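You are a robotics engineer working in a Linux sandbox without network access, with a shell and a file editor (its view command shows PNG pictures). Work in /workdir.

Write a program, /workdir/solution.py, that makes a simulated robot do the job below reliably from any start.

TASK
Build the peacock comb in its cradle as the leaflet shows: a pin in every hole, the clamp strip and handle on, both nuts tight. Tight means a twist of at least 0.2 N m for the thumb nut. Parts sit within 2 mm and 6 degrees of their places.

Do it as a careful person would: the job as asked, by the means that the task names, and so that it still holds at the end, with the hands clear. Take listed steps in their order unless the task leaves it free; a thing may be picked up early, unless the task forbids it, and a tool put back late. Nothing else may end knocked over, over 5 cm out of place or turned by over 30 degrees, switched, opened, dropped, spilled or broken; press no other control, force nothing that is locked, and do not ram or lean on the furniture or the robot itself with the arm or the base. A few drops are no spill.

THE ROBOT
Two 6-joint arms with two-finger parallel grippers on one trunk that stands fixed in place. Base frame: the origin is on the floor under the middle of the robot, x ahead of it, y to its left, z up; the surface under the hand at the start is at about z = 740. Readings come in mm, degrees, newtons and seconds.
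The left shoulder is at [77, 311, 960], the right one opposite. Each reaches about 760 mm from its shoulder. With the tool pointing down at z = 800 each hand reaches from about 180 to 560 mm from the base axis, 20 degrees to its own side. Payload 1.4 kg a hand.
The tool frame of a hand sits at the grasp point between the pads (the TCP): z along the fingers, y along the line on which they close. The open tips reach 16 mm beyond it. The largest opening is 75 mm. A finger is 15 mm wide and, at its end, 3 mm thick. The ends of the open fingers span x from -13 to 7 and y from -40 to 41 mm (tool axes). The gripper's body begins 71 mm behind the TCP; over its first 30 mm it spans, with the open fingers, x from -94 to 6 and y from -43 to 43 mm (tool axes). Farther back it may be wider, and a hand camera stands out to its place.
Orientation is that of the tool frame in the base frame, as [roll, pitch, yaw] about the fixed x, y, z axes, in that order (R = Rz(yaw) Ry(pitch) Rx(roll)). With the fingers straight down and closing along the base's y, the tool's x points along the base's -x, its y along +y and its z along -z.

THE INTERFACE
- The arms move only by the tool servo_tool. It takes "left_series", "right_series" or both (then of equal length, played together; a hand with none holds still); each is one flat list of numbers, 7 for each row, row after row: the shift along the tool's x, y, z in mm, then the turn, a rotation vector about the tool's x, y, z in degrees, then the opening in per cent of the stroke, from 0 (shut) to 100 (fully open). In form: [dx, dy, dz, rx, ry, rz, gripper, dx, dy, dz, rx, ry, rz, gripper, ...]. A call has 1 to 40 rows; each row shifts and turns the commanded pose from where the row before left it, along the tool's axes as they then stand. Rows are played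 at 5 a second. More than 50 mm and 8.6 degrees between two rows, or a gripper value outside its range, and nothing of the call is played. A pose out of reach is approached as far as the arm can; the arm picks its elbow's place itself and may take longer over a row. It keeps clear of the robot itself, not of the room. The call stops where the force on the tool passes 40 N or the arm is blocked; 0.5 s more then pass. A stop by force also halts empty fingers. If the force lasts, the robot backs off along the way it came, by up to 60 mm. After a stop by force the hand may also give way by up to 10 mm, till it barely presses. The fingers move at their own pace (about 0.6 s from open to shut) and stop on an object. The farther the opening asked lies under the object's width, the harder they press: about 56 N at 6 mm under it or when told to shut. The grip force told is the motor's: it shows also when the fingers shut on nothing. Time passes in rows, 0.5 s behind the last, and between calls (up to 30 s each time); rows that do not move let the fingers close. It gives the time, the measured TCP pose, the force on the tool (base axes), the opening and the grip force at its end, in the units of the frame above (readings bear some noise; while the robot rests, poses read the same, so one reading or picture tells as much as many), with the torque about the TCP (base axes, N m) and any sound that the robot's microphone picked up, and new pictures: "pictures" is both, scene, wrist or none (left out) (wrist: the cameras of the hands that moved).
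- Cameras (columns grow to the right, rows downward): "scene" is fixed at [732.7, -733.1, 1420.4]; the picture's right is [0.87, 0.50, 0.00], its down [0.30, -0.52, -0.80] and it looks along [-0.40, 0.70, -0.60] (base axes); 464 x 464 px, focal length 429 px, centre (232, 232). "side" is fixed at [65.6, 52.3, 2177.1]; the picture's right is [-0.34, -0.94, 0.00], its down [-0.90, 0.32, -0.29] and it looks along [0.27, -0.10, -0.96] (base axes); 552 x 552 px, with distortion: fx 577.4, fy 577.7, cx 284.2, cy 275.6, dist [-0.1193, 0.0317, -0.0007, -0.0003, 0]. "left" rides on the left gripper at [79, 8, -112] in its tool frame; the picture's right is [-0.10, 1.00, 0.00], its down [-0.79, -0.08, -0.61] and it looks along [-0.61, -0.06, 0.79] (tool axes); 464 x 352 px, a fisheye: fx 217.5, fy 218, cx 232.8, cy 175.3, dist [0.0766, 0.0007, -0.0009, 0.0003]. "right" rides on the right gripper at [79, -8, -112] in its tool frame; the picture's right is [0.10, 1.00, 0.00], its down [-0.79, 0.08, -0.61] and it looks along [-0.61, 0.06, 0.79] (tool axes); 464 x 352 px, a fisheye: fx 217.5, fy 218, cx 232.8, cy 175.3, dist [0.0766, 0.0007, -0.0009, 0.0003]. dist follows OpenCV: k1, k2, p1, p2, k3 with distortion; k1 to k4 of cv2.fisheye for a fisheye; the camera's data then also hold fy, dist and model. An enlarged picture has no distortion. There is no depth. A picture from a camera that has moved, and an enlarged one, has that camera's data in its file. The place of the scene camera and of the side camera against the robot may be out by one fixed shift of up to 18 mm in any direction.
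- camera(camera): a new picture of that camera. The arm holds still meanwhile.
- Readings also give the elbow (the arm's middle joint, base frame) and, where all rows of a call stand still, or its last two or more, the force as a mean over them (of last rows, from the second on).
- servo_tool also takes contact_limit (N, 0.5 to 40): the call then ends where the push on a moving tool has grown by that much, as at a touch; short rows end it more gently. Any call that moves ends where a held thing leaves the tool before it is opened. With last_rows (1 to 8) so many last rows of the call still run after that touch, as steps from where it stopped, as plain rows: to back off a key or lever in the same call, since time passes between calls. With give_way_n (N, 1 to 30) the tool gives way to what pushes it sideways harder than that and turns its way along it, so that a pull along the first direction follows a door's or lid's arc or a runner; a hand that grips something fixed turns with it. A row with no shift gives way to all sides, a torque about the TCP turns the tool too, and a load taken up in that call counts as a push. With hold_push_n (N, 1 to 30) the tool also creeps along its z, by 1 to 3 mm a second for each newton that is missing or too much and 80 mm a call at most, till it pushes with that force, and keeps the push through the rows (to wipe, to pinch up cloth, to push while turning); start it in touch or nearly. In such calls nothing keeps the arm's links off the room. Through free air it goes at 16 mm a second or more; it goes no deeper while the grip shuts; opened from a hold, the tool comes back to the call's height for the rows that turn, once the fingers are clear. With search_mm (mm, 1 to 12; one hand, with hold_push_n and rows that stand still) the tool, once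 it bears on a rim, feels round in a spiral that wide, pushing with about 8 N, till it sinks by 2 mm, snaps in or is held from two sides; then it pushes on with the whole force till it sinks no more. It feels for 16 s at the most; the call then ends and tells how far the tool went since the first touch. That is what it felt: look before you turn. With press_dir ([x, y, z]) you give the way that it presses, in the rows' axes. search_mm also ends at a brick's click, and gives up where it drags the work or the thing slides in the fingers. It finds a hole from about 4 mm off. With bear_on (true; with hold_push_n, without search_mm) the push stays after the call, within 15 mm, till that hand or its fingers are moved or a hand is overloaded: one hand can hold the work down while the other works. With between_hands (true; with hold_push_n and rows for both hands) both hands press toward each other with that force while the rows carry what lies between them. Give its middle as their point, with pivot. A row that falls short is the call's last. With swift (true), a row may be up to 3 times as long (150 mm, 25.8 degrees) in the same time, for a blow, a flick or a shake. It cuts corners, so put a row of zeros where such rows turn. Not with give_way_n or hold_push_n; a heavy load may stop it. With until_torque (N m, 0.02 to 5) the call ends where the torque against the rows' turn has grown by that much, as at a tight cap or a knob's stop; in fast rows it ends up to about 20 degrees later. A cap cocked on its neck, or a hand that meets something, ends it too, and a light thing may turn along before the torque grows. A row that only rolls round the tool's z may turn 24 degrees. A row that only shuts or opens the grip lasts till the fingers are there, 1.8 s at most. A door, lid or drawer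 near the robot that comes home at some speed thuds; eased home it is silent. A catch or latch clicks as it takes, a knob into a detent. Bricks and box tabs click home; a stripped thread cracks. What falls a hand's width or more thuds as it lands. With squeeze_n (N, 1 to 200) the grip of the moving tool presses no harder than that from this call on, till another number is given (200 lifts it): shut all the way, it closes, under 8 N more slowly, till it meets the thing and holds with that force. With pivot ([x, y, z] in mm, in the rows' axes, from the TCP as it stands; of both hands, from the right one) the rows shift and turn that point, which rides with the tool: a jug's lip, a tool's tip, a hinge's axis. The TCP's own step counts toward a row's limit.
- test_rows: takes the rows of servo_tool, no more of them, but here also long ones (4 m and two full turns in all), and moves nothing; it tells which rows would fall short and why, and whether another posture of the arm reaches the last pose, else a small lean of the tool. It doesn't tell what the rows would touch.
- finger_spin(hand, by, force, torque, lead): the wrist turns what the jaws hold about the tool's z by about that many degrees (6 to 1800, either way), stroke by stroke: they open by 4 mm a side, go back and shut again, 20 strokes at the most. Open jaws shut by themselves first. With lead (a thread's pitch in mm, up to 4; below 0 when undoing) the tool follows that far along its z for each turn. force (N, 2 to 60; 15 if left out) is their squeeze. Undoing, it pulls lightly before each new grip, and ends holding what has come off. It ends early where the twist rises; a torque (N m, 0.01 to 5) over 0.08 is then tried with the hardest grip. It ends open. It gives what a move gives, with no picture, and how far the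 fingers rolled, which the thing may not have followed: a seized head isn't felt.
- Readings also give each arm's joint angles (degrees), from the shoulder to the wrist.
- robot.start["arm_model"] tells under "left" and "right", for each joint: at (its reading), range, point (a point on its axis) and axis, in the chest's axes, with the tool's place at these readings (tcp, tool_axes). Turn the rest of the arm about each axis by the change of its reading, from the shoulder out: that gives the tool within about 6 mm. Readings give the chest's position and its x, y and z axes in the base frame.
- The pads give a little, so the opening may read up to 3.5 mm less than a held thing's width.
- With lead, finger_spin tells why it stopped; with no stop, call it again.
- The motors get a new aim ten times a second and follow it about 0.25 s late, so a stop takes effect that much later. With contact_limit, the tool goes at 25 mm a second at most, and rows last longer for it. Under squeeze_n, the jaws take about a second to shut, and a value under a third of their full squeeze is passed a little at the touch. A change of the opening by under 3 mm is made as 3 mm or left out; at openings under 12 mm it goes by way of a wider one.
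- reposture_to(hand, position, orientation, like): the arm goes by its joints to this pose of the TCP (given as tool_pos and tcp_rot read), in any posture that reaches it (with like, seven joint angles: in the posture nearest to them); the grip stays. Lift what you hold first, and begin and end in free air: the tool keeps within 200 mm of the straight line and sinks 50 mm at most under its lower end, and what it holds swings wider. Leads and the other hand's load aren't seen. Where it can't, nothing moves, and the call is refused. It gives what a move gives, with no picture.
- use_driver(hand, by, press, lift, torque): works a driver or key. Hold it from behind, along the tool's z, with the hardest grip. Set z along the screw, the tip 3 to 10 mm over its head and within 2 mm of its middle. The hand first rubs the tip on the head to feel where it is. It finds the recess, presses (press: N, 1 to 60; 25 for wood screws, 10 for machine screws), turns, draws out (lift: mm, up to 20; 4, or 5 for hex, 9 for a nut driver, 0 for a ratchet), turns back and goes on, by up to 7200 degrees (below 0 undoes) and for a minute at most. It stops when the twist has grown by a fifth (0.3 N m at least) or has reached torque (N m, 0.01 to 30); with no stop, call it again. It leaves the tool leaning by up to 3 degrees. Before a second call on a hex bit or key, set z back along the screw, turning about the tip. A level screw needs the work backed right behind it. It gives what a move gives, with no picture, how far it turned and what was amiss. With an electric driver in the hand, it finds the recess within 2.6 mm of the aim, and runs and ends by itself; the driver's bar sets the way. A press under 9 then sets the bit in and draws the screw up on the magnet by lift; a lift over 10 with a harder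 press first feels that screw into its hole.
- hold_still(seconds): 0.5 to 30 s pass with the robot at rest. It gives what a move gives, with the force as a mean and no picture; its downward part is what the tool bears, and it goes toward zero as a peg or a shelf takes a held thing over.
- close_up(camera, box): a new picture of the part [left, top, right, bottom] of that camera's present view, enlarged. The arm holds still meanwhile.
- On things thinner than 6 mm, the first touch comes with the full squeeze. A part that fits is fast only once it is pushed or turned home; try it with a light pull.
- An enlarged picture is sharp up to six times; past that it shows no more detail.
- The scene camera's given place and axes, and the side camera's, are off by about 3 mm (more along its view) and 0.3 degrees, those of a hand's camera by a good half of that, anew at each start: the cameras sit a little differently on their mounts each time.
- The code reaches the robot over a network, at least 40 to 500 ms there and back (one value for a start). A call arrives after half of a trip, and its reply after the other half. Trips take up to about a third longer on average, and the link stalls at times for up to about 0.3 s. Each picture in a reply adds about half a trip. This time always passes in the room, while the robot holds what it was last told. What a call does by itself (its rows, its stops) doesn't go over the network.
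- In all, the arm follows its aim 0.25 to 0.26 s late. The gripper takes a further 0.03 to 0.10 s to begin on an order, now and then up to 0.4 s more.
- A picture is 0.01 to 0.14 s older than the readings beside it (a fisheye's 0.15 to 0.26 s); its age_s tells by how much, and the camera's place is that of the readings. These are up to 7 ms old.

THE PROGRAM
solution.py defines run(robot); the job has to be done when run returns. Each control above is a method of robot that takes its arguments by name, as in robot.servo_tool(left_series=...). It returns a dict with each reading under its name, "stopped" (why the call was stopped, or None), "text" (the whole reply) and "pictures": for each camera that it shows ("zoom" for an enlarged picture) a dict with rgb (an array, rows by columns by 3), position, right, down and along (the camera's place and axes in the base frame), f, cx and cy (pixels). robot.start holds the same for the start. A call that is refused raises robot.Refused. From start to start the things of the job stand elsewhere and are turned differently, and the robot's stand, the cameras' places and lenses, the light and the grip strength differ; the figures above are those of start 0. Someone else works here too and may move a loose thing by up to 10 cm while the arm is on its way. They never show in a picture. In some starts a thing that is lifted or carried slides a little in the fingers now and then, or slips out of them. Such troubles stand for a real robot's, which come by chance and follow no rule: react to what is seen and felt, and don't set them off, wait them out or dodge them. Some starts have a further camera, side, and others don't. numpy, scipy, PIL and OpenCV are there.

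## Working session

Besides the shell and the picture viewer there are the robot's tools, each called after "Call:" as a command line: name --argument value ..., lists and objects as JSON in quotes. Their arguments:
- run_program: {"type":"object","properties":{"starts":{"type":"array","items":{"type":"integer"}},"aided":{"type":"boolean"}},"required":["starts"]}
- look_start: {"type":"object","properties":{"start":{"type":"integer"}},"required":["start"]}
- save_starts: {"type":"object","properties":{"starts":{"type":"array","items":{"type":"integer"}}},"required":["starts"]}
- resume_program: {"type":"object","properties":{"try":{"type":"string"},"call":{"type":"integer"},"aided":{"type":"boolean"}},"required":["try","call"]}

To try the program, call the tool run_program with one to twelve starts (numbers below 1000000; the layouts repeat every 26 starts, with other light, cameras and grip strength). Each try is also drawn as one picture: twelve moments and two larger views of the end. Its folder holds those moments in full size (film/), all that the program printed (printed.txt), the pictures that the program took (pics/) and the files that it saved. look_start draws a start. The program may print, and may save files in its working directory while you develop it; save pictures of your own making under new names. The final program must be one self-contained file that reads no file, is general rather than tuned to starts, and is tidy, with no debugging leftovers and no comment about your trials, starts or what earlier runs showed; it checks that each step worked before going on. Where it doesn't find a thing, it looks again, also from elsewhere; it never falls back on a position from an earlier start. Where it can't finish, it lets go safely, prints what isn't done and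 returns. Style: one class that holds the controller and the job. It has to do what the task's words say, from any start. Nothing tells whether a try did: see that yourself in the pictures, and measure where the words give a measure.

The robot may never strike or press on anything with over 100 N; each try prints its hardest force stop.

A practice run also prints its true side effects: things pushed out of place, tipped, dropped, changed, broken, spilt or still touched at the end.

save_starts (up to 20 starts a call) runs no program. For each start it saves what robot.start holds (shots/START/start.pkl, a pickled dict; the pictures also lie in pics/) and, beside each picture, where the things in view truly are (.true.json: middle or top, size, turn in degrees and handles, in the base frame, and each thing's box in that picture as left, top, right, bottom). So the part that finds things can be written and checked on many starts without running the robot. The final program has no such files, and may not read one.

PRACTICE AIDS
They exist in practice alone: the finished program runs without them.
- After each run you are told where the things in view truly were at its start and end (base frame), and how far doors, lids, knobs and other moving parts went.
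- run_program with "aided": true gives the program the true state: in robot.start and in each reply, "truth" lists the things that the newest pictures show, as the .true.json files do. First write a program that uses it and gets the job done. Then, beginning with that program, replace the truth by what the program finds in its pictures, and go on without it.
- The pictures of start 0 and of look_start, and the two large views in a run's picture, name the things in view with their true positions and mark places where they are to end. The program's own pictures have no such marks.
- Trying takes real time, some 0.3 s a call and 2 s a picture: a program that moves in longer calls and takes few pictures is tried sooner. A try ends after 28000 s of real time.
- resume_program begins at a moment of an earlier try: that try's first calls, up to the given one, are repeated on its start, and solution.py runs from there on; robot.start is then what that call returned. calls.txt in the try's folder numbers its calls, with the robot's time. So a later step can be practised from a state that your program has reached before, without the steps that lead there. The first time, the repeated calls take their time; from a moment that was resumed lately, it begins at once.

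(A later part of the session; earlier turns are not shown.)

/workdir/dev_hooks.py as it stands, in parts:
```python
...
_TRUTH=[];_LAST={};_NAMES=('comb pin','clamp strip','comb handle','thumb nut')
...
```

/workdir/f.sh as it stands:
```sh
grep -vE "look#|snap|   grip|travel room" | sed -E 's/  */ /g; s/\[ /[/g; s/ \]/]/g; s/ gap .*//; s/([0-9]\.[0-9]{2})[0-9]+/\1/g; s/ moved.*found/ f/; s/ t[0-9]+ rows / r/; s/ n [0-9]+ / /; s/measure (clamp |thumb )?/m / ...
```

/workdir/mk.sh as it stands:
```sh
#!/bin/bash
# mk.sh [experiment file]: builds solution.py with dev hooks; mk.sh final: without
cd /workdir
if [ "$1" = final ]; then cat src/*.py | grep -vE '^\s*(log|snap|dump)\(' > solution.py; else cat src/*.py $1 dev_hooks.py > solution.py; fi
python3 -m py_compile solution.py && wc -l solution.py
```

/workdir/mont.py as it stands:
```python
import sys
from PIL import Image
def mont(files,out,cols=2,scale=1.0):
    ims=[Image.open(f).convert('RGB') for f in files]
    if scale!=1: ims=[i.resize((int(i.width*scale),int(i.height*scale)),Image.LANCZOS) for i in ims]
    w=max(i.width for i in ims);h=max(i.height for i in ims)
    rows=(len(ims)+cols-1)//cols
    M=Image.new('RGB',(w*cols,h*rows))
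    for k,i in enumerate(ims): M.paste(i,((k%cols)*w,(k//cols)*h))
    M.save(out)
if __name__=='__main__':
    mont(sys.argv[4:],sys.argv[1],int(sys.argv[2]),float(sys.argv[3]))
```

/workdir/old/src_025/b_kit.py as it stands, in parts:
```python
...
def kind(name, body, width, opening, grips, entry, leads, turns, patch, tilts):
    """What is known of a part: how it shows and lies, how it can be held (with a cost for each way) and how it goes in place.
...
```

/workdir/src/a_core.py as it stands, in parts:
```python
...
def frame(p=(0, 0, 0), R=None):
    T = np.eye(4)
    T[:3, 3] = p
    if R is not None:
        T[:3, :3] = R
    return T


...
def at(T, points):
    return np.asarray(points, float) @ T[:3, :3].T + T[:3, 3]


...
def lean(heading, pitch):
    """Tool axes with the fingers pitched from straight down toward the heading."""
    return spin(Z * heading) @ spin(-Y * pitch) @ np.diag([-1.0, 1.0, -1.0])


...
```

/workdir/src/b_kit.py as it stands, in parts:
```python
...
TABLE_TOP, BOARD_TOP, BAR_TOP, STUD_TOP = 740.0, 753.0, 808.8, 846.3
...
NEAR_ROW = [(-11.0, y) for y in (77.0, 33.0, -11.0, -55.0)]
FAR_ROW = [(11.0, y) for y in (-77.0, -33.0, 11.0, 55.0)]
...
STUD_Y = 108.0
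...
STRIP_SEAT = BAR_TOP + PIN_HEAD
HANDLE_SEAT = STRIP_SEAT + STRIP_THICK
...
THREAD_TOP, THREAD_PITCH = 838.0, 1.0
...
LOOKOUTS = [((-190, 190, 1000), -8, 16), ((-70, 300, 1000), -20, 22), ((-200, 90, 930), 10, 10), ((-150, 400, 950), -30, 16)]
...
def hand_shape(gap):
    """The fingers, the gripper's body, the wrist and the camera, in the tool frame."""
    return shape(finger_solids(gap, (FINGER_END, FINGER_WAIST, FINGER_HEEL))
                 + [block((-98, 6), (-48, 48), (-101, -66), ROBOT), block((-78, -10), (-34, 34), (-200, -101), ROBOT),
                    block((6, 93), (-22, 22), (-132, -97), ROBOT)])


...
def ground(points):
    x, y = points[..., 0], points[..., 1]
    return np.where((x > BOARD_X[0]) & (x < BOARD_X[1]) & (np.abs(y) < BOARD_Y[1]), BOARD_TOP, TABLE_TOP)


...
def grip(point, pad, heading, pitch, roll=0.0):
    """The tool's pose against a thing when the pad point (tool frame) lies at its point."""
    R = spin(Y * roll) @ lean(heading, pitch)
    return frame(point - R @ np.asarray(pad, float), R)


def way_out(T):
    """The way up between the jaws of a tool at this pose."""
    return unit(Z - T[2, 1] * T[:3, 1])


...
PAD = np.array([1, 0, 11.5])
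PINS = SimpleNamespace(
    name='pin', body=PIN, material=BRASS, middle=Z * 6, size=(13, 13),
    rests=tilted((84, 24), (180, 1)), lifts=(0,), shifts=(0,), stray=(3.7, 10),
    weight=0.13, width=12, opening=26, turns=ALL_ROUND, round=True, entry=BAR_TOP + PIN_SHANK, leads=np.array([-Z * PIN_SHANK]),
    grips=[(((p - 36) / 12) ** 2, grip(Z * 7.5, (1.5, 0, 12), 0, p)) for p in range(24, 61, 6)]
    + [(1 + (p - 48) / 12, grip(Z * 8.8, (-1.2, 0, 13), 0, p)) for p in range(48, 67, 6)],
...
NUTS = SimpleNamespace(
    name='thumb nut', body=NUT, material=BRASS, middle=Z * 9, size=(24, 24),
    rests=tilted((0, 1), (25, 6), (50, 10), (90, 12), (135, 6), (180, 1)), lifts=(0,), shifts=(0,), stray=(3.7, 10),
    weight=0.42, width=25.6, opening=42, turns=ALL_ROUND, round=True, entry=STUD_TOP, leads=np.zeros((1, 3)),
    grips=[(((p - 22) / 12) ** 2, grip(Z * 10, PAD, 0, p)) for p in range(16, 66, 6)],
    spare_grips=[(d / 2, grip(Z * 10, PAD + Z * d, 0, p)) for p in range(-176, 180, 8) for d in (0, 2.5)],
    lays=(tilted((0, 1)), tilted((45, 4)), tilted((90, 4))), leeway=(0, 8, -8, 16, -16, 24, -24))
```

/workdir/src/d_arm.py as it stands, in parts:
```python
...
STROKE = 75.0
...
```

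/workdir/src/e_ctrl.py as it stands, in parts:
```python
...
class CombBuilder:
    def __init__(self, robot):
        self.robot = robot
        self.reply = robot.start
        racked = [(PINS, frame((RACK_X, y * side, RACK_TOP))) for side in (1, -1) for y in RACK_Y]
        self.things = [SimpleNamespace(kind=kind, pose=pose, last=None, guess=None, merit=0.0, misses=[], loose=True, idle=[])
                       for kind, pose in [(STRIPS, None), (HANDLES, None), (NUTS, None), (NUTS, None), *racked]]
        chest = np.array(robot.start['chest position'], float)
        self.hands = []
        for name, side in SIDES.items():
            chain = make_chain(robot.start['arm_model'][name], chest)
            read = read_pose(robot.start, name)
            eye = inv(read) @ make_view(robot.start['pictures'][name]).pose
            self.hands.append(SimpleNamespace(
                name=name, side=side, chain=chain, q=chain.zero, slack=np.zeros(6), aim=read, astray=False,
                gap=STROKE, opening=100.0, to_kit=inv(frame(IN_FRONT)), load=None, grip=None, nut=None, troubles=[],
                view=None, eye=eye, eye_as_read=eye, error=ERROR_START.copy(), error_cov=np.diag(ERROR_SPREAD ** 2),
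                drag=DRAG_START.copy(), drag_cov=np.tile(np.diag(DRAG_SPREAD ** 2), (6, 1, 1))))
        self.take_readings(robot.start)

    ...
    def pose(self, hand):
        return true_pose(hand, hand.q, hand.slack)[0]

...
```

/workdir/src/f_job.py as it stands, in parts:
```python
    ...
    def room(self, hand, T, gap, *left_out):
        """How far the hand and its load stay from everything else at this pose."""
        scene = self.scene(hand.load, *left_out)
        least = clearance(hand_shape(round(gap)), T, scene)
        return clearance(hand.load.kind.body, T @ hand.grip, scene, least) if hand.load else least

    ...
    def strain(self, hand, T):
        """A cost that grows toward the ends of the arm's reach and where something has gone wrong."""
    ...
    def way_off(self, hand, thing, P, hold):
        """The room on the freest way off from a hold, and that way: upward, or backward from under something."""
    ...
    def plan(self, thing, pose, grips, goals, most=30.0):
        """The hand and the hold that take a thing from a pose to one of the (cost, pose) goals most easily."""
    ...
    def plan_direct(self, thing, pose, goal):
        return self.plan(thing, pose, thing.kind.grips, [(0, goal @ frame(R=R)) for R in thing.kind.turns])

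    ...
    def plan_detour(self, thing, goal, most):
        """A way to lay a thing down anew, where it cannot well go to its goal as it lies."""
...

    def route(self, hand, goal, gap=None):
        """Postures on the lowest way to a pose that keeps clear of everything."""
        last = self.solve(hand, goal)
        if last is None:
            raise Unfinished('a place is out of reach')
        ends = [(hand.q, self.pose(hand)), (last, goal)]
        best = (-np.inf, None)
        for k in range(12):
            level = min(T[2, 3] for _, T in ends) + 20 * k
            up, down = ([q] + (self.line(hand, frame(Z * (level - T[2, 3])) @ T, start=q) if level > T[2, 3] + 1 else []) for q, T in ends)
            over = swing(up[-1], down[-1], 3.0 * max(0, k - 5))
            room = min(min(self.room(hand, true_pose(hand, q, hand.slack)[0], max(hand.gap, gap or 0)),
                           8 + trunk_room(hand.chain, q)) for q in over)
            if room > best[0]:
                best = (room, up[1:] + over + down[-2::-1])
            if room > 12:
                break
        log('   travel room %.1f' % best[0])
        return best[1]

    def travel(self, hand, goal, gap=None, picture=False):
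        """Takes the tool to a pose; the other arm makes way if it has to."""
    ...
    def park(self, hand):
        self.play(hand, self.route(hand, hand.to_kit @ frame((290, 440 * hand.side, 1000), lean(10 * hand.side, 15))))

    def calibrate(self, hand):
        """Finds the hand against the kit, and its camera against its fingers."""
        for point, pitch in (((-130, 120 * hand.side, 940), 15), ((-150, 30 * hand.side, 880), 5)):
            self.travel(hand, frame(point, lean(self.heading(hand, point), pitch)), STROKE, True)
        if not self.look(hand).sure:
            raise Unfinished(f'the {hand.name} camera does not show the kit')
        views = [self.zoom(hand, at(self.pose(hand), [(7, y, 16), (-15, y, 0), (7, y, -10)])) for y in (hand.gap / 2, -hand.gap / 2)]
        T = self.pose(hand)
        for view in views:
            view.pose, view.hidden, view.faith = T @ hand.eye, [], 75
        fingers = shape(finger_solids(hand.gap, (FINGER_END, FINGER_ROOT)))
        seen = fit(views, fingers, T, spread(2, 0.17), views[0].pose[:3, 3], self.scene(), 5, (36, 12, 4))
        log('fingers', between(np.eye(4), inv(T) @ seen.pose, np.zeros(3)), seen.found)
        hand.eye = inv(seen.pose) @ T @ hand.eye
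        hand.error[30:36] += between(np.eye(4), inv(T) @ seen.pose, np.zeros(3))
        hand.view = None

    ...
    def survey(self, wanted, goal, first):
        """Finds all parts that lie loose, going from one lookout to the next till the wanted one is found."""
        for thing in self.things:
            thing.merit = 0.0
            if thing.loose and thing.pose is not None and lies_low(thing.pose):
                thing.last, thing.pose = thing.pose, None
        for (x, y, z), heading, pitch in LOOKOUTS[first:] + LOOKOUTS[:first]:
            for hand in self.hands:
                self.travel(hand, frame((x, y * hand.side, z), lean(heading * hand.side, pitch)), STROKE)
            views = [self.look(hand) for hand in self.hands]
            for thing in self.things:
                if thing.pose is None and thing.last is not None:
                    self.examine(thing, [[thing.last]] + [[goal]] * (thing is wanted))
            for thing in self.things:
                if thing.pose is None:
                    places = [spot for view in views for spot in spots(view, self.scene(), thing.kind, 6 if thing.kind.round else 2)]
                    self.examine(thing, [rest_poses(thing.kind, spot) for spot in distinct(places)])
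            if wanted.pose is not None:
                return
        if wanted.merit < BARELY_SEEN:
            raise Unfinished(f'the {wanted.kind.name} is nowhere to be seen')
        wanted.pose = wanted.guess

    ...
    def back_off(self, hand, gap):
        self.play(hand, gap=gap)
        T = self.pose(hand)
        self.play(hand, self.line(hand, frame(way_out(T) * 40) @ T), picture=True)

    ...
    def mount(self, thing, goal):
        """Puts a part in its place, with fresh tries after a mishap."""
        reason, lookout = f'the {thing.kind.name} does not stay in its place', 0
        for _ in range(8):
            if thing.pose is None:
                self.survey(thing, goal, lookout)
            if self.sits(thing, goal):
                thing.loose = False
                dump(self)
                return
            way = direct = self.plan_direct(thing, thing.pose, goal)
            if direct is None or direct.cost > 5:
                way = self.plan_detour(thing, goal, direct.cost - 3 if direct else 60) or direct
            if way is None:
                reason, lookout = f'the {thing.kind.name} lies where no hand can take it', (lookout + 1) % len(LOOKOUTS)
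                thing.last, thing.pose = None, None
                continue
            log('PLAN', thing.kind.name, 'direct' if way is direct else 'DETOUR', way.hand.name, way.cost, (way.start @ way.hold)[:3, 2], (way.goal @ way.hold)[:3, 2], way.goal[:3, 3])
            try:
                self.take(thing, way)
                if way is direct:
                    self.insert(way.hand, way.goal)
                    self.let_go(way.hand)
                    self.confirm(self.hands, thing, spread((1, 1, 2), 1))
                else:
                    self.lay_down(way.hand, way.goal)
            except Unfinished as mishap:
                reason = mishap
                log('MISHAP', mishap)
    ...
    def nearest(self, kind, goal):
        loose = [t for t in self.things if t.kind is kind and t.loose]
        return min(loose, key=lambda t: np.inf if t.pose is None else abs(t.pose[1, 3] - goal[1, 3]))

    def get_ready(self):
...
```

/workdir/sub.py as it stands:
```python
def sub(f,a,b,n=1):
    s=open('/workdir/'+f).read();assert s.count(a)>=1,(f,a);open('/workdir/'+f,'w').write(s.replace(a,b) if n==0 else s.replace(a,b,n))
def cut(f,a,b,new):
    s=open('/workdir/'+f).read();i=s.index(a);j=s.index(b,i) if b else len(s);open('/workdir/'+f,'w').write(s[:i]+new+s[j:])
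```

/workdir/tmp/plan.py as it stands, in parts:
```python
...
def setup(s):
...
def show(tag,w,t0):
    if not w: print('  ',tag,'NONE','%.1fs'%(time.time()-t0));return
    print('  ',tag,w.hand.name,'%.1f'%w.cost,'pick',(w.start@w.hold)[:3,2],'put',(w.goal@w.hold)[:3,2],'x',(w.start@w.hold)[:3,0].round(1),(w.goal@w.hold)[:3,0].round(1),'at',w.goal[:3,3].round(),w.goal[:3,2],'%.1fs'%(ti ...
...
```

```bash
cd /workdir; cat > tmp/gap.py <<'EOF'
__name__='x';exec(open('/workdir/tmp/plan.py').read())
b,y0=setup(24)
for hole in NEAR_ROW+FAR_ROW:
    g=frame((*hole,BAR_TOP));t=b.nearest(PINS,g);t.pose=g;t.loose=False
b.things[0].pose=frame(Z*STRIP_SEAT);b.things[1].pose=frame(Z*HANDLE_SEAT);b.things[3].pose=None
t=b.things[2];t.pose=frame((-8,-161,753));h=b.hands[1]
for gap,zz,pad in ((33,10,PAD),(32,10,PAD),(33,11.5,PAD+Z*1.5)):
  print('gap',gap,zz,pad)
  C=hand_shape(gap).points
  for p in (34,37,40,43,46,49):
    row=''
    for a in np.arange(7.5,38,3.75):
        T=t.pose@grip(Z*zz,pad,a,p);P=at(T,C)
        r=min(b.room(h,frame(way_out(T)*w)@T,gap,t) for w in (0,20,40))
        row+=' %5.1f'%r
    print(p,row,'ground %.1f'%(P[:,2]-ground(P)-0.15*(14-C[:,2])).min(),'strain %.1f'%b.strain(h,T))
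EOF
python3 tmp/gap.py; grep -h "PLAN thumb" runs/04[234]*/dev.txt | awk '{print $4,$5,$9,$10,$11}' | sort | uniq -c | sort -rn | head -0; grep -h "PLAN thumb nut direct" runs/0[34]*/dev.txt | sed 's/\[/ /g;s/\]/ /g' | awk '{print $9}' | sort | uniq -c; python3 mont.py tmp/m.png 2 1 runs/045_start24/pics/630_right.png runs/045_start24/pics/632_zoom.png
```

```text
gap 33 10 [ 1.   0.  11.5]
34   -2.2  -1.2  -2.4  -3.1  -2.6  -3.1  -3.6  -4.0  -4.3 ground 4.2 strain 0.1
37   -2.0  -0.5  -0.4  -1.6  -2.6  -3.1  -3.6  -4.0  -4.0 ground 4.1 strain 0.1
40   -1.7  -0.2   1.0   0.4  -0.8  -1.9  -2.4  -3.4  -3.4 ground 4.1 strain 0.1
43   -1.4   0.2   1.5   1.5   1.2   0.1  -1.0  -1.4  -2.7 ground 4.1 strain 0.1
46   -1.0   0.5   2.0   2.1   1.3   1.0   0.8  -0.2  -1.1 ground 2.5 strain 0.1
49   -0.6   0.9   2.4   2.4   1.4   1.3   1.3   1.6   0.5 ground -4.9 strain 0.1
gap 32 10 [ 1.   0.  11.5]
34   -1.8  -1.1  -2.3  -2.6  -3.1  -3.6  -4.1  -4.1  -4.1 ground 4.2 strain 0.1
37   -1.5  -0.0  -0.3  -1.4  -2.2  -3.4  -3.6  -3.5  -3.5 ground 4.1 strain 0.1
40   -1.2   0.3   1.1   0.6  -0.6  -1.6  -2.4  -2.9  -2.9 ground 4.1 strain 0.1
43   -0.9   0.6   2.0   1.9   1.4   0.3  -0.8  -1.4  -2.3 ground 4.1 strain 0.1
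46   -0.6   1.0   2.5   2.1   1.6   1.5   1.1   0.0  -0.7 ground 2.5 strain 0.1
49   -0.2   1.4   2.9   2.5   1.7   1.5   1.7   1.8   0.8 ground -4.9 strain 0.1
gap 33 11.5 [ 1.  0. 13.]
34   -1.3  -0.4  -1.6  -1.9  -2.6  -3.1  -3.6  -3.7  -3.7 ground 6.9 strain 0.1
37   -1.2   0.4   0.5  -0.7  -1.0  -1.9  -2.7  -3.1  -3.1 ground 6.8 strain 0.1
40   -0.9   0.6   1.8   1.3   0.1  -0.5  -1.0  -1.9  -2.6 ground 6.7 strain 0.1
43   -0.6   1.0   2.1   2.5   1.9   1.0  -0.1  -0.2  -1.1 ground 6.7 strain 0.1
46   -0.3   1.3   2.6   3.1   1.9   1.5   1.5   0.6   0.1 ground 5.1 strain 0.1
49    0.1   1.7   3.2   3.2   2.2   1.7   1.4   1.7   1.4 ground -2.4 strain 0.1
      3 -0.73
      1 -0.74
      1 -0.77
      2 -0.79
      9 -0.8
      4 -0.81
      4 -0.84
      1 -0.85
      4 -0.86
      4 -0.87
     10 -0.88
     16 -0.89
      9 -0.9
     13 -0.91
      2 -0.92
      4 -0.93
     13 -0.94
     26 -0.95
      1 -0.96
      2 -0.97
```

View /workdir/tmp/m.png

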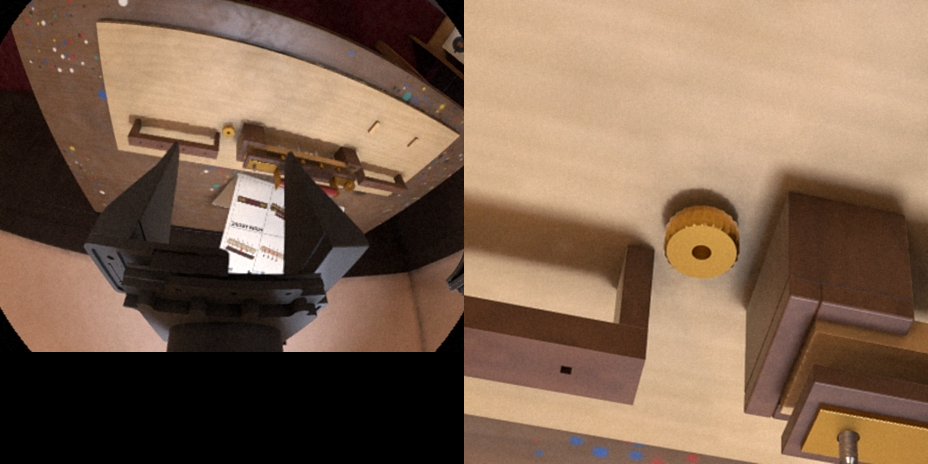

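```bash
cd /workdir; grep -n "opening" src/*.py | cut -c1-190
```

```text
src/b_kit.py:118:#   weight, width, opening, turns: its weight in N, the jaws on it and round it, and the turns that leave it the same
src/b_kit.py:128:    weight=0.13, width=12, opening=26, turns=ALL_ROUND, round=True, entry=BAR_TOP + PIN_SHANK, leads=np.array([-Z * PIN_SHANK]),
src/b_kit.py:136:    weight=0.7, width=38, opening=54, turns=ENDWISE, round=False, entry=STUD_TOP, leads=STUDS,
src/b_kit.py:145:    weight=1.25, width=20, opening=38, turns=ENDWISE, round=False, entry=STUD_TOP, leads=STUDS,
src/b_kit.py:156:    weight=0.42, width=25.6, opening=42, turns=ALL_ROUND, round=True, entry=STUD_TOP, leads=np.zeros((1, 3)),
src/e_ctrl.py:23:                gap=STROKE, opening=100.0, to_kit=inv(frame(IN_FRONT)), load=None, grip=None, nut=None, troubles=[],
src/e_ctrl.py:105:            hand.opening = float(np.clip(100 * gap / STROKE, 0, 100))
src/e_ctrl.py:133:                rows.append([*shift, *turn, hand.opening])
src/e_ctrl.py:135:        rows += [[0, 0, 0, 0, 0, 0, hand.opening]] * (4 if picture else 2)
src/f_job.py:27:            room = min(self.room(hand, frame(out * way) @ T, thing.kind.opening, thing) for way in (0, 20, 40))
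src/f_job.py:37:        corners, rated = hand_shape(thing.kind.opening).points, []
src/f_job.py:268:        self.travel(hand, frame(out * 40) @ thing.pose @ way.hold, kind.opening, True)
src/f_job.py:277:            self.back_off(hand, kind.opening)
src/f_job.py:348:        self.back_off(hand, thing.kind.opening)
src/f_job.py:377:                self.back_off(hand, PINS.opening)
```

```bash
cd /workdir; python3 - <<'EOF'
exec(open('sub.py').read())
f='src/f_job.py'
sub(f,"thing.kind.opening","thing.opening",0)
sub(f,"way.hold, kind.opening, True)","way.hold, thing.opening, True)")
sub(f,"self.back_off(hand, kind.opening)","self.back_off(hand, thing.opening)")
sub(f,"self.back_off(hand, PINS.opening)","self.back_off(hand, PINS.openings[0])")
sub(f,"""    def route(self, hand, goal, gap=None):
""","""    def find_way(self, thing, goal):
        \"\"\"The way on for a thing, and whether it ends at the goal; in a tight spot the jaws open less.\"\"\"
        for thing.opening in thing.kind.openings:
            direct = self.plan_direct(thing, thing.pose, goal)
            detour = None if direct and direct.cost <= 5 else self.plan_detour(thing, goal, direct.cost - 3 if direct else 60)
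            if direct or detour:
                break
        return detour or direct, not detour

    def route(self, hand, goal, gap=None):
""")
sub(f,"""            way = direct = self.plan_direct(thing, thing.pose, goal)
            if direct is None or direct.cost > 5:
                way = self.plan_detour(thing, goal, direct.cost - 3 if direct else 60) or direct
""","""            way, direct = self.find_way(thing, goal)
""")
sub(f,"'direct' if way is direct else 'DETOUR', way.hand.name, way.cost,","'direct' if direct else 'DETOUR', way.hand.name, way.cost, thing.opening,")
sub(f,"if way is direct:","if direct:")
sub(f,"""    def calibrate(self, hand):
""","""    def go_look(self, hand, point, heading, pitch, picture=False):
        \"\"\"Takes an open hand to a point to look from; it leans farther out where the arm would be strained.\"\"\"
        poses = [frame(point, lean(heading, pitch + more)) for more in range(0, 26, 5)]
        self.travel(hand, next((T for T in poses if self.strain(hand, T) < 12), poses[-1]), STROKE, picture)

    def calibrate(self, hand):
""")
sub(f,"self.travel(hand, frame(point, lean(self.heading(hand, point), pitch)), STROKE, True)","self.go_look(hand, point, self.heading(hand, point), pitch, True)")
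sub(f,"self.travel(hand, frame((x, y * hand.side, z), lean(heading * hand.side, pitch)), STROKE)","self.go_look(hand, (x, y * hand.side, z), heading * hand.side, pitch)")
f='src/b_kit.py'
sub(f,"#   weight, width, opening, turns: its weight in N, the jaws on it and round it, and the turns that leave it the same","#   weight, width, turns: its weight in N, the jaws' opening on it, and the turns that leave it the same\n#   openings: the jaws' opening round it, in the open and in a tight spot")
sub(f,"opening=26,","openings=(26, 20),");sub(f,"opening=54,","openings=(54, 46),");sub(f,"opening=38,","openings=(38, 28),");sub(f,"opening=42,","openings=(42, 33),")
sub(f,"range(-176, 180, 8)","range(-178, 180, 8)")
f='src/e_ctrl.py'
sub(f,"""        self.things = [SimpleNamespace(kind=kind, pose=pose, last=None, guess=None, merit=0.0, misses=[], loose=True, idle=[])
""","""        self.things = [SimpleNamespace(kind=kind, pose=pose, last=None, guess=None, merit=0.0, misses=[], loose=True, idle=[],
                                       opening=kind.openings[0])
""")
EOF
cat > tmp/fixed.py <<'EOF'
__name__='x';exec(open('/workdir/tmp/plan.py').read())
b,y0=setup(22)
for y0 in (-170,-120,-70,-20,30,80,130,180):
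    for h in b.hands: h.to_kit=frame((-511,-y0,0))
    out=[]
    for h in b.hands:
        r=''
        for point,pitch in (((-130,120*h.side,940),15),((-150,30*h.side,880),5)):
            r+=' '+'/'.join('%.0f'%b.strain(h,frame(point,lean(b.heading(h,point),pitch+m))) for m in (0,5,10))
        r+=' |'
        for (x,y,z),heading,pitch in LOOKOUTS:
            r+=' '+'/'.join('%.0f'%b.strain(h,frame((x,y*h.side,z),lean(heading*h.side,pitch+m))) for m in (0,5,10))
        out.append(r)
    print(y0,out)
for s in (24,):
  b,y0=setup(s)
  for hole in NEAR_ROW+FAR_ROW:
    g=frame((*hole,BAR_TOP));t=b.nearest(PINS,g);t.pose=g;t.loose=False
  b.things[0].pose=frame(Z*STRIP_SEAT);b.things[1].pose=frame(Z*HANDLE_SEAT);b.things[3].pose=None;t=b.things[2]
  for dx,dy in ((0,0),(0,0.6),(0,-0.6),(0.8,0),(0,1.2),(0,-1.2)):
    t.pose=frame((-8+dx,-161+dy,753));t0=time.time()
    w,d=b.find_way(t,frame((0,-108,838)));show('%s %s direct %s opening %d'%(dx,dy,d,t.opening),w,t0)
    if w: print('      room',b.way_off(w.hand,t,w.start,w.hold))
EOF
python3 tmp/fixed.py
```

```text
-170 [' 3/1/0 inf/inf/inf | 0/0/0 0/0/0 4/2/2 0/0/0', ' 0/0/0 0/0/0 | 0/0/0 1/0/0 0/0/0 1/1/1']
-120 [' 0/0/0 inf/5/2 | 0/0/0 0/0/0 1/1/1 0/0/0', ' 0/0/0 0/0/0 | 0/0/0 0/0/0 0/0/0 1/1/1']
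-70 [' 0/0/0 2/0/0 | 0/0/0 0/0/0 0/0/1 0/0/0', ' 0/0/0 0/0/0 | 0/0/0 0/0/0 0/0/0 1/1/1']
-20 [' 0/0/0 0/0/0 | 0/0/0 0/0/0 0/0/0 0/0/0', ' 0/0/0 0/0/0 | 0/0/0 0/0/0 0/0/0 0/0/1']
30 [' 0/0/0 0/0/0 | 0/0/0 0/0/0 0/0/0 0/0/1', ' 0/0/0 0/0/0 | 0/0/0 0/0/0 0/0/0 0/0/0']
80 [' 0/0/0 0/0/0 | 0/0/0 0/0/0 0/0/0 1/1/1', ' 0/0/0 3/1/0 | 0/0/0 0/0/0 0/0/1 0/0/0']
130 [' 0/0/0 0/0/0 | 0/0/0 0/0/0 0/0/0 1/1/1', ' 0/0/0 inf/9/3 | 0/0/0 0/0/0 1/1/1 0/0/0']
180 [' 0/0/0 0/0/0 | 0/0/0 1/0/0 0/0/0 1/1/1', ' 4/1/0 inf/inf/inf | 1/0/0 0/0/0 5/4/2 0/0/0']
   0 0 direct True opening 33 right 3.3 pick [ 0.62  0.17 -0.77] put [ 0.56  0.32 -0.77] x [-0.7 -0.2 -0.6] [-0.7 -0.4 -0.6] at [   0. -108.  838.] [0. 0. 1.] 38.6s
      room (np.float64(0.9828227852248688), array([0., 0., 1.]))
   0 0.6 direct True opening 33 right 4.8 pick [ 0.69  0.19 -0.69] put [ 0.62  0.36 -0.69] x [-0.7 -0.2 -0.7] [-0.6 -0.3 -0.7] at [   0. -108.  838.] [0. 0. 1.] 41.9s
      room (np.float64(1.431664385885), array([0., 0., 1.]))
   0 -0.6 direct True opening 33 right 3.1 pick [ 0.62  0.17 -0.77] put [ 0.56  0.32 -0.77] x [-0.7 -0.2 -0.6] [-0.7 -0.4 -0.6] at [   0. -108.  838.] [0. 0. 1.] 41.7s
      room (np.float64(1.220694502686829), array([0., 0., 1.]))
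   0.8 0 direct True opening 33 right 4.5 pick [ 0.69  0.19 -0.69] put [ 0.62  0.36 -0.69] x [-0.7 -0.2 -0.7] [-0.6 -0.3 -0.7] at [   0. -108.  838.] [0. 0. 1.] 41.2s
      room (np.float64(2.0125075065158278), array([0., 0., 1.]))
   0 1.2 direct False opening 33 right 1.4 pick [ 0.69  0.19 -0.69] put [ 0.62  0.36 -0.69] x [-0.7 -0.2 -0.7] [-0.6 -0.3 -0.7] at [-105.  -90.  754.] [0. 0. 1.] 56.1s
      room (np.float64(0.8430750365034605), array([0., 0., 1.]))
   0 -1.2 direct True opening 33 right 3.0 pick [ 0.62  0.17 -0.77] put [ 0.56  0.32 -0.77] x [-0.7 -0.2 -0.6] [-0.7 -0.4 -0.6] at [   0. -108.  838.] [0. 0. 1.] 39.3s
      room (np.float64(1.3746888181950911), array([0., 0., 1.]))
```

```bash
cd /workdir; python3 - <<'EOF'
exec(open('sub.py').read())
f='src/f_job.py'
sub(f,"""        \"\"\"Takes an open hand to a point to look from; it leans farther out where the arm would be strained.\"\"\"
        poses = [frame(point, lean(heading, pitch + more)) for more in range(0, 26, 5)]
        self.travel(hand, next((T for T in poses if self.strain(hand, T) < 12), poses[-1]), STROKE, picture)
""","""        \"\"\"Takes an open hand to a point to look from; where that strains the arm, it stays nearer and leans out.\"\"\"
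        poses = [frame(point + Y * hand.side * 25 * k, lean(heading, pitch + 4 * k)) for k in range(6)]
        self.travel(hand, next((T for T in poses if self.strain(hand, T) < 5), poses[-1]), STROKE, picture)
""")
sub('src/b_kit.py',"openings=(42, 33),","openings=(42, 33, 30),")
sub('src/b_kit.py',"#   openings: the jaws' opening round it, in the open and in a tight spot","#   openings: the jaws' opening round it, in the open and then in tight spots")
EOF
cat > exp/e20.py <<'EOF'

def run(robot):
    _TRUTH.append('thumb nut')
    b=CombBuilder(robot);b.get_ready()
    goal=frame((0,-STUD_Y,THREAD_TOP));b.survey(b.things[2],goal,0)
    t=b.nearest(NUTS,goal)
    try: b.mount(t,goal);print('mounted',t.pose[:3,3])
    except Unfinished as e: print('FAIL',e)
    for h in b.hands: b.park(h)
EOF
./mk.sh exp/e20.py
```

```text
1660 solution.py
```

Call:
run_program --starts '[24,50,76,102,22,48]' --aided true

```text
start 24: the program ran to its end; ended at 157 s after 55 calls; force stops 0; side effects: none; picture: runs/047_start24/film.png
truly, at the start (base frame, mm): comb pin middle [531.0, 230.0, 788.0], turned -90.0 degrees; comb pin middle [531.0, 272.0, 788.0], turned -90.0 degrees; comb pin middle [531.0, 314.0, 788.0], turned -90.0 degrees; comb pin middle [531.0, 356.0, 788.0], turned -90.0 degrees; comb pin middle [531.0, -170.0, 788.0], turned -90.0 degrees; comb pin middle [531.0, -212.0, 788.0], turned -90.0 degrees; comb pin middle [531.0, -254.0, 788.0], turned -90.0 degrees; comb pin middle [531.0, -296.0, 788.0], turned -90.0 degrees; clamp strip middle [406.0, 230.0, 765.0], turned -90.0 degrees; comb handle middle [359.0, -246.0, 775.0], turned 112.0 degrees; thumb nut middle [503.0, -131.0, 760.0], turned -30.0 degrees; thumb nut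 middle [342.0, 27.0, 760.0], turned 90.0 degrees
truly, at the end (base frame, mm): comb pin middle [531.0, 230.0, 788.0], turned -90.0 degrees; comb pin middle [531.0, 272.0, 788.0], turned -90.0 degrees; comb pin middle [531.0, 314.0, 788.0], turned -90.0 degrees; comb pin middle [531.0, 356.0, 788.0], turned -90.0 degrees; comb pin middle [531.0, -170.0, 788.0], turned -90.0 degrees; comb pin middle [531.0, -212.0, 788.0], turned -90.0 degrees; comb pin middle [531.0, -254.0, 788.0], turned -90.0 degrees; comb pin middle [531.0, -296.0, 788.0], turned -90.0 degrees; clamp strip middle [406.0, 230.0, 765.0], turned -90.0 degrees; comb handle middle [359.0, -246.0, 775.0], turned 113.0 degrees; thumb nut middle [510.0, -78.0, 845.0], turned -15.0 degrees; thumb nut middle [342.0, 27.0, 760.0], turned 90.0 degrees
mounted [  -0.05 -108.12  837.46]

start 50: the program ran to its end; ended at 146 s after 61 calls; force stops 0; side effects: none; picture: runs/047_start50/film.png
truly, at the start (base frame, mm): comb pin middle [531.0, 230.0, 788.0], turned -90.0 degrees; comb pin middle [531.0, 272.0, 788.0], turned -90.0 degrees; comb pin middle [531.0, 314.0, 788.0], turned -90.0 degrees; comb pin middle [531.0, 356.0, 788.0], turned -90.0 degrees; comb pin middle [531.0, -170.0, 788.0], turned -90.0 degrees; comb pin middle [531.0, -212.0, 788.0], turned -90.0 degrees; comb pin middle [531.0, -254.0, 788.0], turned -90.0 degrees; comb pin middle [531.0, -296.0, 788.0], turned -90.0 degrees; clamp strip middle [406.0, 230.0, 765.0], turned -90.0 degrees; comb handle middle [359.0, -246.0, 775.0], turned 112.0 degrees; thumb nut middle [503.0, -131.0, 760.0], turned -30.0 degrees; thumb nut middle [342.0, 27.0, 760.0], turned 90.0 degrees; comb bar middle [511.0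, 30.0, 821.0], turned -90.0 degrees; kit board middle [481.0, 30.0, 773.0], turned -90.0 degrees
truly, at the end (base frame, mm): comb pin middle [531.0, 230.0, 788.0], turned -90.0 degrees; comb pin middle [531.0, 272.0, 788.0], turned -90.0 degrees; comb pin middle [531.0, 314.0, 788.0], turned -90.0 degrees; comb pin middle [531.0, 356.0, 788.0], turned -90.0 degrees; comb pin middle [531.0, -170.0, 788.0], turned -90.0 degrees; comb pin middle [531.0, -212.0, 788.0], turned -90.0 degrees; comb pin middle [531.0, -254.0, 788.0], turned -90.0 degrees; comb pin middle [531.0, -296.0, 788.0], turned -90.0 degrees; clamp strip middle [406.0, 230.0, 765.0], turned -90.0 degrees; comb handle middle [359.0, -246.0, 775.0], turned 113.0 degrees; thumb nut middle [511.0, -77.0, 845.0], turned -15.0 degrees; thumb nut middle [342.0, 27.0, 760.0], turned 90.0 degrees
mounted [   0.24 -107.94  837.56]

start 76: the program ran to its end; ended at 197 s after 83 calls; force stops 0; side effects: none; picture: runs/047_start76/film.png
truly, at the start (base frame, mm): comb pin middle [531.0, 230.0, 788.0], turned -90.0 degrees; comb pin middle [531.0, 272.0, 788.0], turned -90.0 degrees; comb pin middle [531.0, 314.0, 788.0], turned -90.0 degrees; comb pin middle [531.0, 356.0, 788.0], turned -90.0 degrees; comb pin middle [531.0, -170.0, 788.0], turned -90.0 degrees; comb pin middle [531.0, -212.0, 788.0], turned -90.0 degrees; comb pin middle [531.0, -254.0, 788.0], turned -90.0 degrees; comb pin middle [531.0, -296.0, 788.0], turned -90.0 degrees; clamp strip middle [406.0, 230.0, 765.0], turned -90.0 degrees; comb handle middle [359.0, -246.0, 775.0], turned 112.0 degrees; thumb nut middle [503.0, -131.0, 760.0], turned -30.0 degrees; thumb nut middle [342.0, 27.0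, 760.0], turned 90.0 degrees
truly, at the end (base frame, mm): comb pin middle [531.0, 230.0, 788.0], turned -90.0 degrees; comb pin middle [531.0, 272.0, 788.0], turned -90.0 degrees; comb pin middle [531.0, 314.0, 788.0], turned -90.0 degrees; comb pin middle [531.0, 356.0, 788.0], turned -90.0 degrees; comb pin middle [531.0, -170.0, 788.0], turned -90.0 degrees; comb pin middle [531.0, -212.0, 788.0], turned -90.0 degrees; comb pin middle [531.0, -254.0, 788.0], turned -90.0 degrees; comb pin middle [531.0, -296.0, 788.0], turned -90.0 degrees; clamp strip middle [406.0, 230.0, 765.0], turned -90.0 degrees; comb handle middle [359.0, -246.0, 775.0], turned 113.0 degrees; thumb nut middle [511.0, -78.0, 845.0], turned -15.0 degrees; thumb nut middle [342.0, 27.0, 760.0], turned 90.0 degrees
mounted [  -0.03 -108.08  837.61]

start 102: the program ran to its end; ended at 164 s after 66 calls; force stops 0; side effects: none; picture: runs/047_start102/film.png
truly, at the start (base frame, mm): comb pin middle [531.0, 230.0, 788.0], turned -90.0 degrees; comb pin middle [531.0, 272.0, 788.0], turned -90.0 degrees; comb pin middle [531.0, 314.0, 788.0], turned -90.0 degrees; comb pin middle [531.0, 356.0, 788.0], turned -90.0 degrees; comb pin middle [531.0, -170.0, 788.0], turned -90.0 degrees; comb pin middle [531.0, -212.0, 788.0], turned -90.0 degrees; comb pin middle [531.0, -254.0, 788.0], turned -90.0 degrees; comb pin middle [531.0, -296.0, 788.0], turned -90.0 degrees; clamp strip middle [406.0, 230.0, 765.0], turned -90.0 degrees; comb handle middle [359.0, -246.0, 775.0], turned 112.0 degrees; thumb nut middle [503.0, -131.0, 760.0], turned -30.0 degrees; thumb nut middle [342.0, 27.0, 760.0], turned 90.0 degrees
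truly, at the end (base frame, mm): comb pin middle [531.0, 230.0, 788.0], turned -90.0 degrees; comb pin middle [531.0, 272.0, 788.0], turned -90.0 degrees; comb pin middle [531.0, 314.0, 788.0], turned -90.0 degrees; comb pin middle [531.0, 356.0, 788.0], turned -90.0 degrees; comb pin middle [531.0, -170.0, 788.0], turned -90.0 degrees; comb pin middle [531.0, -212.0, 788.0], turned -90.0 degrees; comb pin middle [531.0, -254.0, 788.0], turned -90.0 degrees; comb pin middle [531.0, -296.0, 788.0], turned -90.0 degrees; clamp strip middle [406.0, 230.0, 765.0], turned -90.0 degrees; comb handle middle [359.0, -246.0, 775.0], turned 113.0 degrees; thumb nut middle [510.0, -78.0, 845.0], turned -14.0 degrees; thumb nut middle [342.0, 27.0, 760.0], turned 90.0 degrees
mounted [  -0.12 -108.22  837.77]

start 22: the program ran to its end; ended at 127 s after 58 calls; force stops 0; side effects: none; picture: runs/047_start22/film.png
truly, at the start (base frame, mm): comb pin middle [531.0, 330.0, 788.0], turned -90.0 degrees; comb pin middle [531.0, 372.0, 788.0], turned -90.0 degrees; comb pin middle [531.0, 414.0, 788.0], turned -90.0 degrees; comb pin middle [531.0, 456.0, 788.0], turned -90.0 degrees; comb pin middle [531.0, -70.0, 788.0], turned -90.0 degrees; comb pin middle [531.0, -112.0, 788.0], turned -90.0 degrees; comb pin middle [531.0, -154.0, 788.0], turned -90.0 degrees; comb pin middle [531.0, -196.0, 788.0], turned -90.0 degrees; clamp strip middle [406.0, 330.0, 765.0], turned -90.0 degrees; comb handle middle [402.0, -204.0, 775.0], turned 108.0 degrees; thumb nut middle [473.0, 462.0, 760.0], turned 35.0 degrees; thumb nut middle [480.0, -213.0, 760.0], turned -125.0 degrees
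truly, at the end (base frame, mm): comb pin middle [531.0, 330.0, 788.0], turned -90.0 degrees; comb pin middle [531.0, 372.0, 788.0], turned -90.0 degrees; comb pin middle [531.0, 414.0, 788.0], turned -90.0 degrees; comb pin middle [531.0, 456.0, 788.0], turned -90.0 degrees; comb pin middle [531.0, -70.0, 788.0], turned -90.0 degrees; comb pin middle [531.0, -112.0, 788.0], turned -90.0 degrees; comb pin middle [531.0, -154.0, 788.0], turned -90.0 degrees; comb pin middle [531.0, -196.0, 788.0], turned -90.0 degrees; clamp strip middle [406.0, 330.0, 765.0], turned -90.0 degrees; comb handle middle [402.0, -204.0, 775.0], turned 107.0 degrees; thumb nut middle [473.0, 462.0, 760.0], turned 35.0 degrees; thumb nut middle [511.0, 22.0, 845.0], turned -97.0 degrees; comb bar middle [511.0, 130.0, 821.0], turned -90.0 degrees; kit board middle [481.0, 130.0, 773.0], turned -90.0 degrees
mounted [  -0.02 -107.95  837.71]

start 48: the program ran to its end; ended at 109 s after 54 calls; force stops 0; side effects: none; picture: runs/047_start48/film.png
truly, at the start (base frame, mm): comb pin middle [531.0, 330.0, 788.0], turned -90.0 degrees; comb pin middle [531.0, 372.0, 788.0], turned -90.0 degrees; comb pin middle [531.0, 414.0, 788.0], turned -90.0 degrees; comb pin middle [531.0, 456.0, 788.0], turned -90.0 degrees; comb pin middle [531.0, -70.0, 788.0], turned -90.0 degrees; comb pin middle [531.0, -112.0, 788.0], turned -90.0 degrees; comb pin middle [531.0, -154.0, 788.0], turned -90.0 degrees; comb pin middle [531.0, -196.0, 788.0], turned -90.0 degrees; clamp strip middle [406.0, 330.0, 765.0], turned -90.0 degrees; comb handle middle [402.0, -204.0, 775.0], turned 108.0 degrees; thumb nut middle [473.0, 462.0, 760.0], turned 35.0 degrees; thumb nut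 middle [480.0, -213.0, 760.0], turned -125.0 degrees
truly, at the end (base frame, mm): comb pin middle [531.0, 330.0, 788.0], turned -90.0 degrees; comb pin middle [531.0, 372.0, 788.0], turned -90.0 degrees; comb pin middle [531.0, 414.0, 788.0], turned -90.0 degrees; comb pin middle [531.0, 456.0, 788.0], turned -90.0 degrees; comb pin middle [531.0, -70.0, 788.0], turned -90.0 degrees; comb pin middle [531.0, -112.0, 788.0], turned -90.0 degrees; comb pin middle [531.0, -154.0, 788.0], turned -90.0 degrees; comb pin middle [531.0, -196.0, 788.0], turned -90.0 degrees; clamp strip middle [406.0, 330.0, 765.0], turned -90.0 degrees; comb handle middle [402.0, -204.0, 775.0], turned 108.0 degrees; thumb nut middle [473.0, 462.0, 760.0], turned 36.0 degrees; thumb nut middle [511.0, 22.0, 845.0], turned -109.0 degrees; comb bar middle [511.0, 130.0, 821.0], turned -90.0 degrees; kit board middle [481.0, 130.0, 773.0], turned -90.0 degrees
mounted [   0.03 -107.95  837.66]
```

```bash
cd /workdir; ls runs | tail -8; for s in 24 50 76 102; do echo == $s; awk '/PLAN/{p=1} p' runs/047_start$s/dev.txt | grep -vE "TRUE|snap" | head -17 | ./f.sh 175; done
```

```text
045_start24
045_start25
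047_start102
047_start22
047_start24
047_start48
047_start50
047_start76
== 24
PLAN thumb nut direct right 4.41 33 [0.66 0.19 -0.73] [0.62 0.36 -0.69] [0. -108. 838.]
#27 r r24 at [-15.8 -163.2 809.8] err [-1.6 0.3 -2.2 0.2 0.3 -0.1] dq [-6.3 28.7 17.2 -73.6 -1.1 -13.9] F [0.9, -0.3, 1.4] [-0.04, 0.0, 0.01]
 m nut [-9.38 -161.27 753.44] [0.02 0. 1.] f 0.36 1 merit 0.36
#29 r r2 at [-16.3 -163.7 788.4] err [-0.1 -0.3 0.1 -0.1 0.4 0.2] dq [0.4 2.9 2.8 -7.5 0.9 -0.6] F [-0.1, -0.6, 1.1] [0.04, 0.07, 0.02]
 m nut [-9.8 -161.41 753.5] [0.02 0. 1.] f 0.37 1 merit 0.37
#31 r r3 at [-16.3 -164. 774.] err [0.4 -0.7 0.7 -0.3 0. 0.] dq [0.1 2.4 1. -3.9 0.3 0.2] F [0.6, -0.7, 2.6] [0.01, 0.13, 0.04]
#32 r r1 at [-16.6 -163.8 773.6] err [0.5 -0.2 1.1 -0.3 -0.2 0.3] dq [0. 0.2 0. 0. 0. 0.8] F [-0.6, -0.8, 3.0] [0.03, 0.02, 0.09]
#33 r r0 at [-16.6 -164. 773.] err [0. -0.2 -0.6 0.1 0.1 -0.2] dq F [-1.6, -2.0, 2.1] [0.0, 0.02, 0.07]
#35 r r4 at [-16.8 -164.6 799.8] err [-0.5 -0.1 -0.7 -0.1 -0. -0.] dq [-0.1 -4.6 -0.7 5.3 -0. -0.] F [-0.5, -0.1, -1.3] [-0.01, -0.05, 0.04]
== 50
PLAN thumb nut direct right 4.35 33 [0.65 0.19 -0.74] [0.62 0.36 -0.69] [0. -108. 838.]
#27 r r24 at [-14.3 -164.4 813.3] err [-0. -0.1 1. 0.1 0.2 0.1] dq [-6.4 29.1 15.7 -72.2 -2.2 -13.3] F [0.5, -0.3, 1.4] [-0.04, 0.06, 0.01]
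 m nut [-9.2 -161.15 753.45] [0.03 -0.01 1.] f 0.34 1 merit 0.34
#29 r r2 at [-17.7 -164. 788.5] err [-1.9 -0.3 0.1 -0.1 0.2 0.] dq [0.6 3.2 3.6 -8.8 1.4 -0.3] F [0.9, -1.0, 1.2] [0.05, 0.02, -0.02]
 m nut [-9.63 -161.3 753.59] [0.03 -0.01 1.] f 0.35 1 merit 0.35
#31 r r4 at [-16.6 -163. 778.2] err [-0.1 0.4 4.7 0.1 -0.1 0.] dq [0.1 2.6 0.4 -3.5 0.1 -0.] F [0.3, -1.3, 8.1] [-0.31, 1.18, 0.11]
#32 r r1 at [-15.4 -162.6 778.7] err [1.1 0.7 6.2 0.3 -0.3 -0.1] dq [0. 1. 0. -0.9 0. -0.3] F [-3.0, -1.1, 7.3] [-0.19, 1.0, -0.04]
#33 r r1 at [-15.6 -162.5 778.7] err [2. 1. 5.7 0.3 -0.6 -0.] dq [0. 0.7 0. 0. 0. 0.] F [-1.3, -0.5, 6.3] [-0.22, 0.84, 0.03]
#34 r r1 at [-15.2 -162.4 778.7] err [1.3 0.9 6.2 0.3 -0.3 -0.2] dq [0. 0.9 0. -0.5 0. -0.4] F [-3.8, -1.6, 8.4] [-0.17, 0.94, -0.09]
#35 r r1 at [-18.7 -164.4 777.6] err [-2.2 -0.9 -2.9 -0.2 0.8 0.] dq [-0. -0.5 0.1 0.6 0.1 0.1] F [0.3, -0.2, -1.8] [-0.01, 0.0, 0.0]
#36 r r2 at [-17.5 -164.2 770.] err [-1. -0.9 -2.5 -0. 0.1 0.1] dq [0. 1.1 0.3 -2.2 0.1 0.] F [-0.5, -0.5, 1.7] [0.09, 0.08, 0.05]
#37 r r1 at [-17.4 -164.1 770.3] err [-0.8 -0.5 -2.1 -0.1 0.2 -0.2] dq [0. -0.3 0. 0. 0. 0.3] F [1.5, 0.5, -1.7] [0.03, 0.01, 0.01]
== 76
PLAN thumb nut DETOUR right 1.33 33 [0.65 0.16 -0.74] [0.62 0.36 -0.69] [-105. -90. 754.]
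#27 r r24 at [-15. -160.7 811.9] err [-0.5 1.7 -0.3 0.2 0.1 -0.2] dq [-5.6 29.1 15.5 -71.7 0.4 -13.5] F [-0.1, 0.1, 2.3] [-0.04, 0.05, 0.03]
 m nut [-9.71 -161.41 753.72] [0.03 0.01 1.] f 0.35 1 merit 0.35
#29 r r2 at [-18.4 -162.5 787.8] err [-1.9 0.4 -0.9 0. 0.1 0.1] dq [-0.1 2.8 3.6 -8.3 0. -0.5] F [-0.3, -0.5, 1.0] [-0.02, 0.04, -0.08]
 m nut [-9.92 -161.54 753.66] [0.03 0.01 1.] f 0.39 1 merit 0.39
#31 r r3 at [-16.7 -163.5 774.9] err [0. -0.3 1.3 -0.2 0.1 -0.1] dq [-0.2 2.5 0.3 -3.1 -0.1 0.] F [-1.1, -0.7, 1.2] [0.05, 0.07, 0.02]
#32 r r1 at [-16.7 -163.7 774.4] err [0.8 -0.2 1.4 -0. -0.2 -0.] dq [0. 0.2 0. 0. 0. 0.4] F [-0.9, -1.2, 1.9] [0.03, -0.04, 0.06]
#33 r r1 at [-16.6 -163.8 774.1] err [0.8 -0.1 1.3 -0. -0.2 -0.1] dq [0. 0.2 0. 0. 0. 0.4] F [0.0, -0.1, 1.6] [0.01, 0.04, 0.06]
#34 r r0 at [-16.6 -163.4 774.1] err [-0. 0.3 -0.1 0. 0. 0.1] dq F [-2.0, -1.2, 2.8] [-0.05, 0.04, 0.0]
#36 r r4 at [-16.2 -163.9 799.2] err [-0.2 -0.3 -2.2 -0.2 0.4 -0.] dq [0. -4.5 -0.8 5.3 0. 0.] F [-0.1, 0.7, -2.7] [-0.01, -0.03, -0.01]
== 102
PLAN thumb nut direct right 4.84 33 [0.65 0.17 -0.74] [0.62 0.36 -0.69] [0. -108. 838.]
#33 r r24 at [-15. -162.3 812.1] err [-0.6 0.4 -0.1 -0.3 0.3 -0.2] dq [-5.5 29.3 15.5 -71.7 0.3 -13.2] F [-0.2, -0.4, 2.4] [-0.03, -0.02, 0.03]
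 m nut [-9.31 -161.3 753.76] [0.03 0.01 1.] f 0.34 1 merit 0.34
#35 r r2 at [-16.6 -163. 789.7] err [-0.5 -0. 1.1 -0. 0. 0.1] dq [-0. 2.8 4. -9.2 -0.1 -0.3] F [0.8, -0.1, 0.7] [-0.01, 0.03, 0.0]
 m nut [-9.56 -161.46 753.73] [0.02 0.01 1.] f 0.39 1 merit 0.39
#37 r r4 at [-16.8 -163.3 775.7] err [-0.4 -0.1 2.1 -0.1 0. -0.] dq [-0. 2.6 0.6 -3.5 -0. 0.] F [-0.4, -0.6, 2.1] [0.05, 0.06, 0.05]
#38 r r1 at [-15.6 -163.8 773.9] err [0.9 -0.7 1.3 -0.2 -0.3 -0.2] dq [0. 0.6 0. -0.6 0. 0.] F [-0.5, -1.2, 2.7] [0.04, 0.08, 0.04]
#39 r r1 at [-16.1 -164.1 772.7] err [0.4 -0.9 0.5 -0.2 -0.1 -0.2] dq [0. 0.2 0. 0. -0.3 0.] F [-1.3, -0.8, 2.1] [0.05, 0.04, 0.03]
#40 r r0 at [-16.1 -164. 772.7] err [-0. 0.1 -0.1 0. 0. 0.] dq F [-1.1, -1.8, 2.9] [-0.03, 0.04, 0.0]
#42 r r4 at [-15.8 -164.2 798.9] err [0. 0.2 -2.3 -0.1 0.2 0.] dq [-0. -4.6 -0.7 5.3 -0. -0.] F [-0.7, -0.4, -2.2] [0.0, -0.02, 0.0]
```

```bash
cd /workdir; for s in 24 50; do grep -E "^#(27|29) " runs/047_start$s/dev.txt | sed 's/.*gap/gap/'; done; python3 - <<'EOF'
exec(open('sub.py').read())
sub('src/b_kit.py',"openings=(42, 33, 30),","openings=(42, 31),")
sub('src/b_kit.py',"in the open and then in tight spots","in the open and in a tight spot")
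EOF
./mk.sh
```

```text
gap 33.2 0.0
gap 33.2 0.1
gap 33.0 0.0
gap 33.0 0.1
1651 solution.py
```

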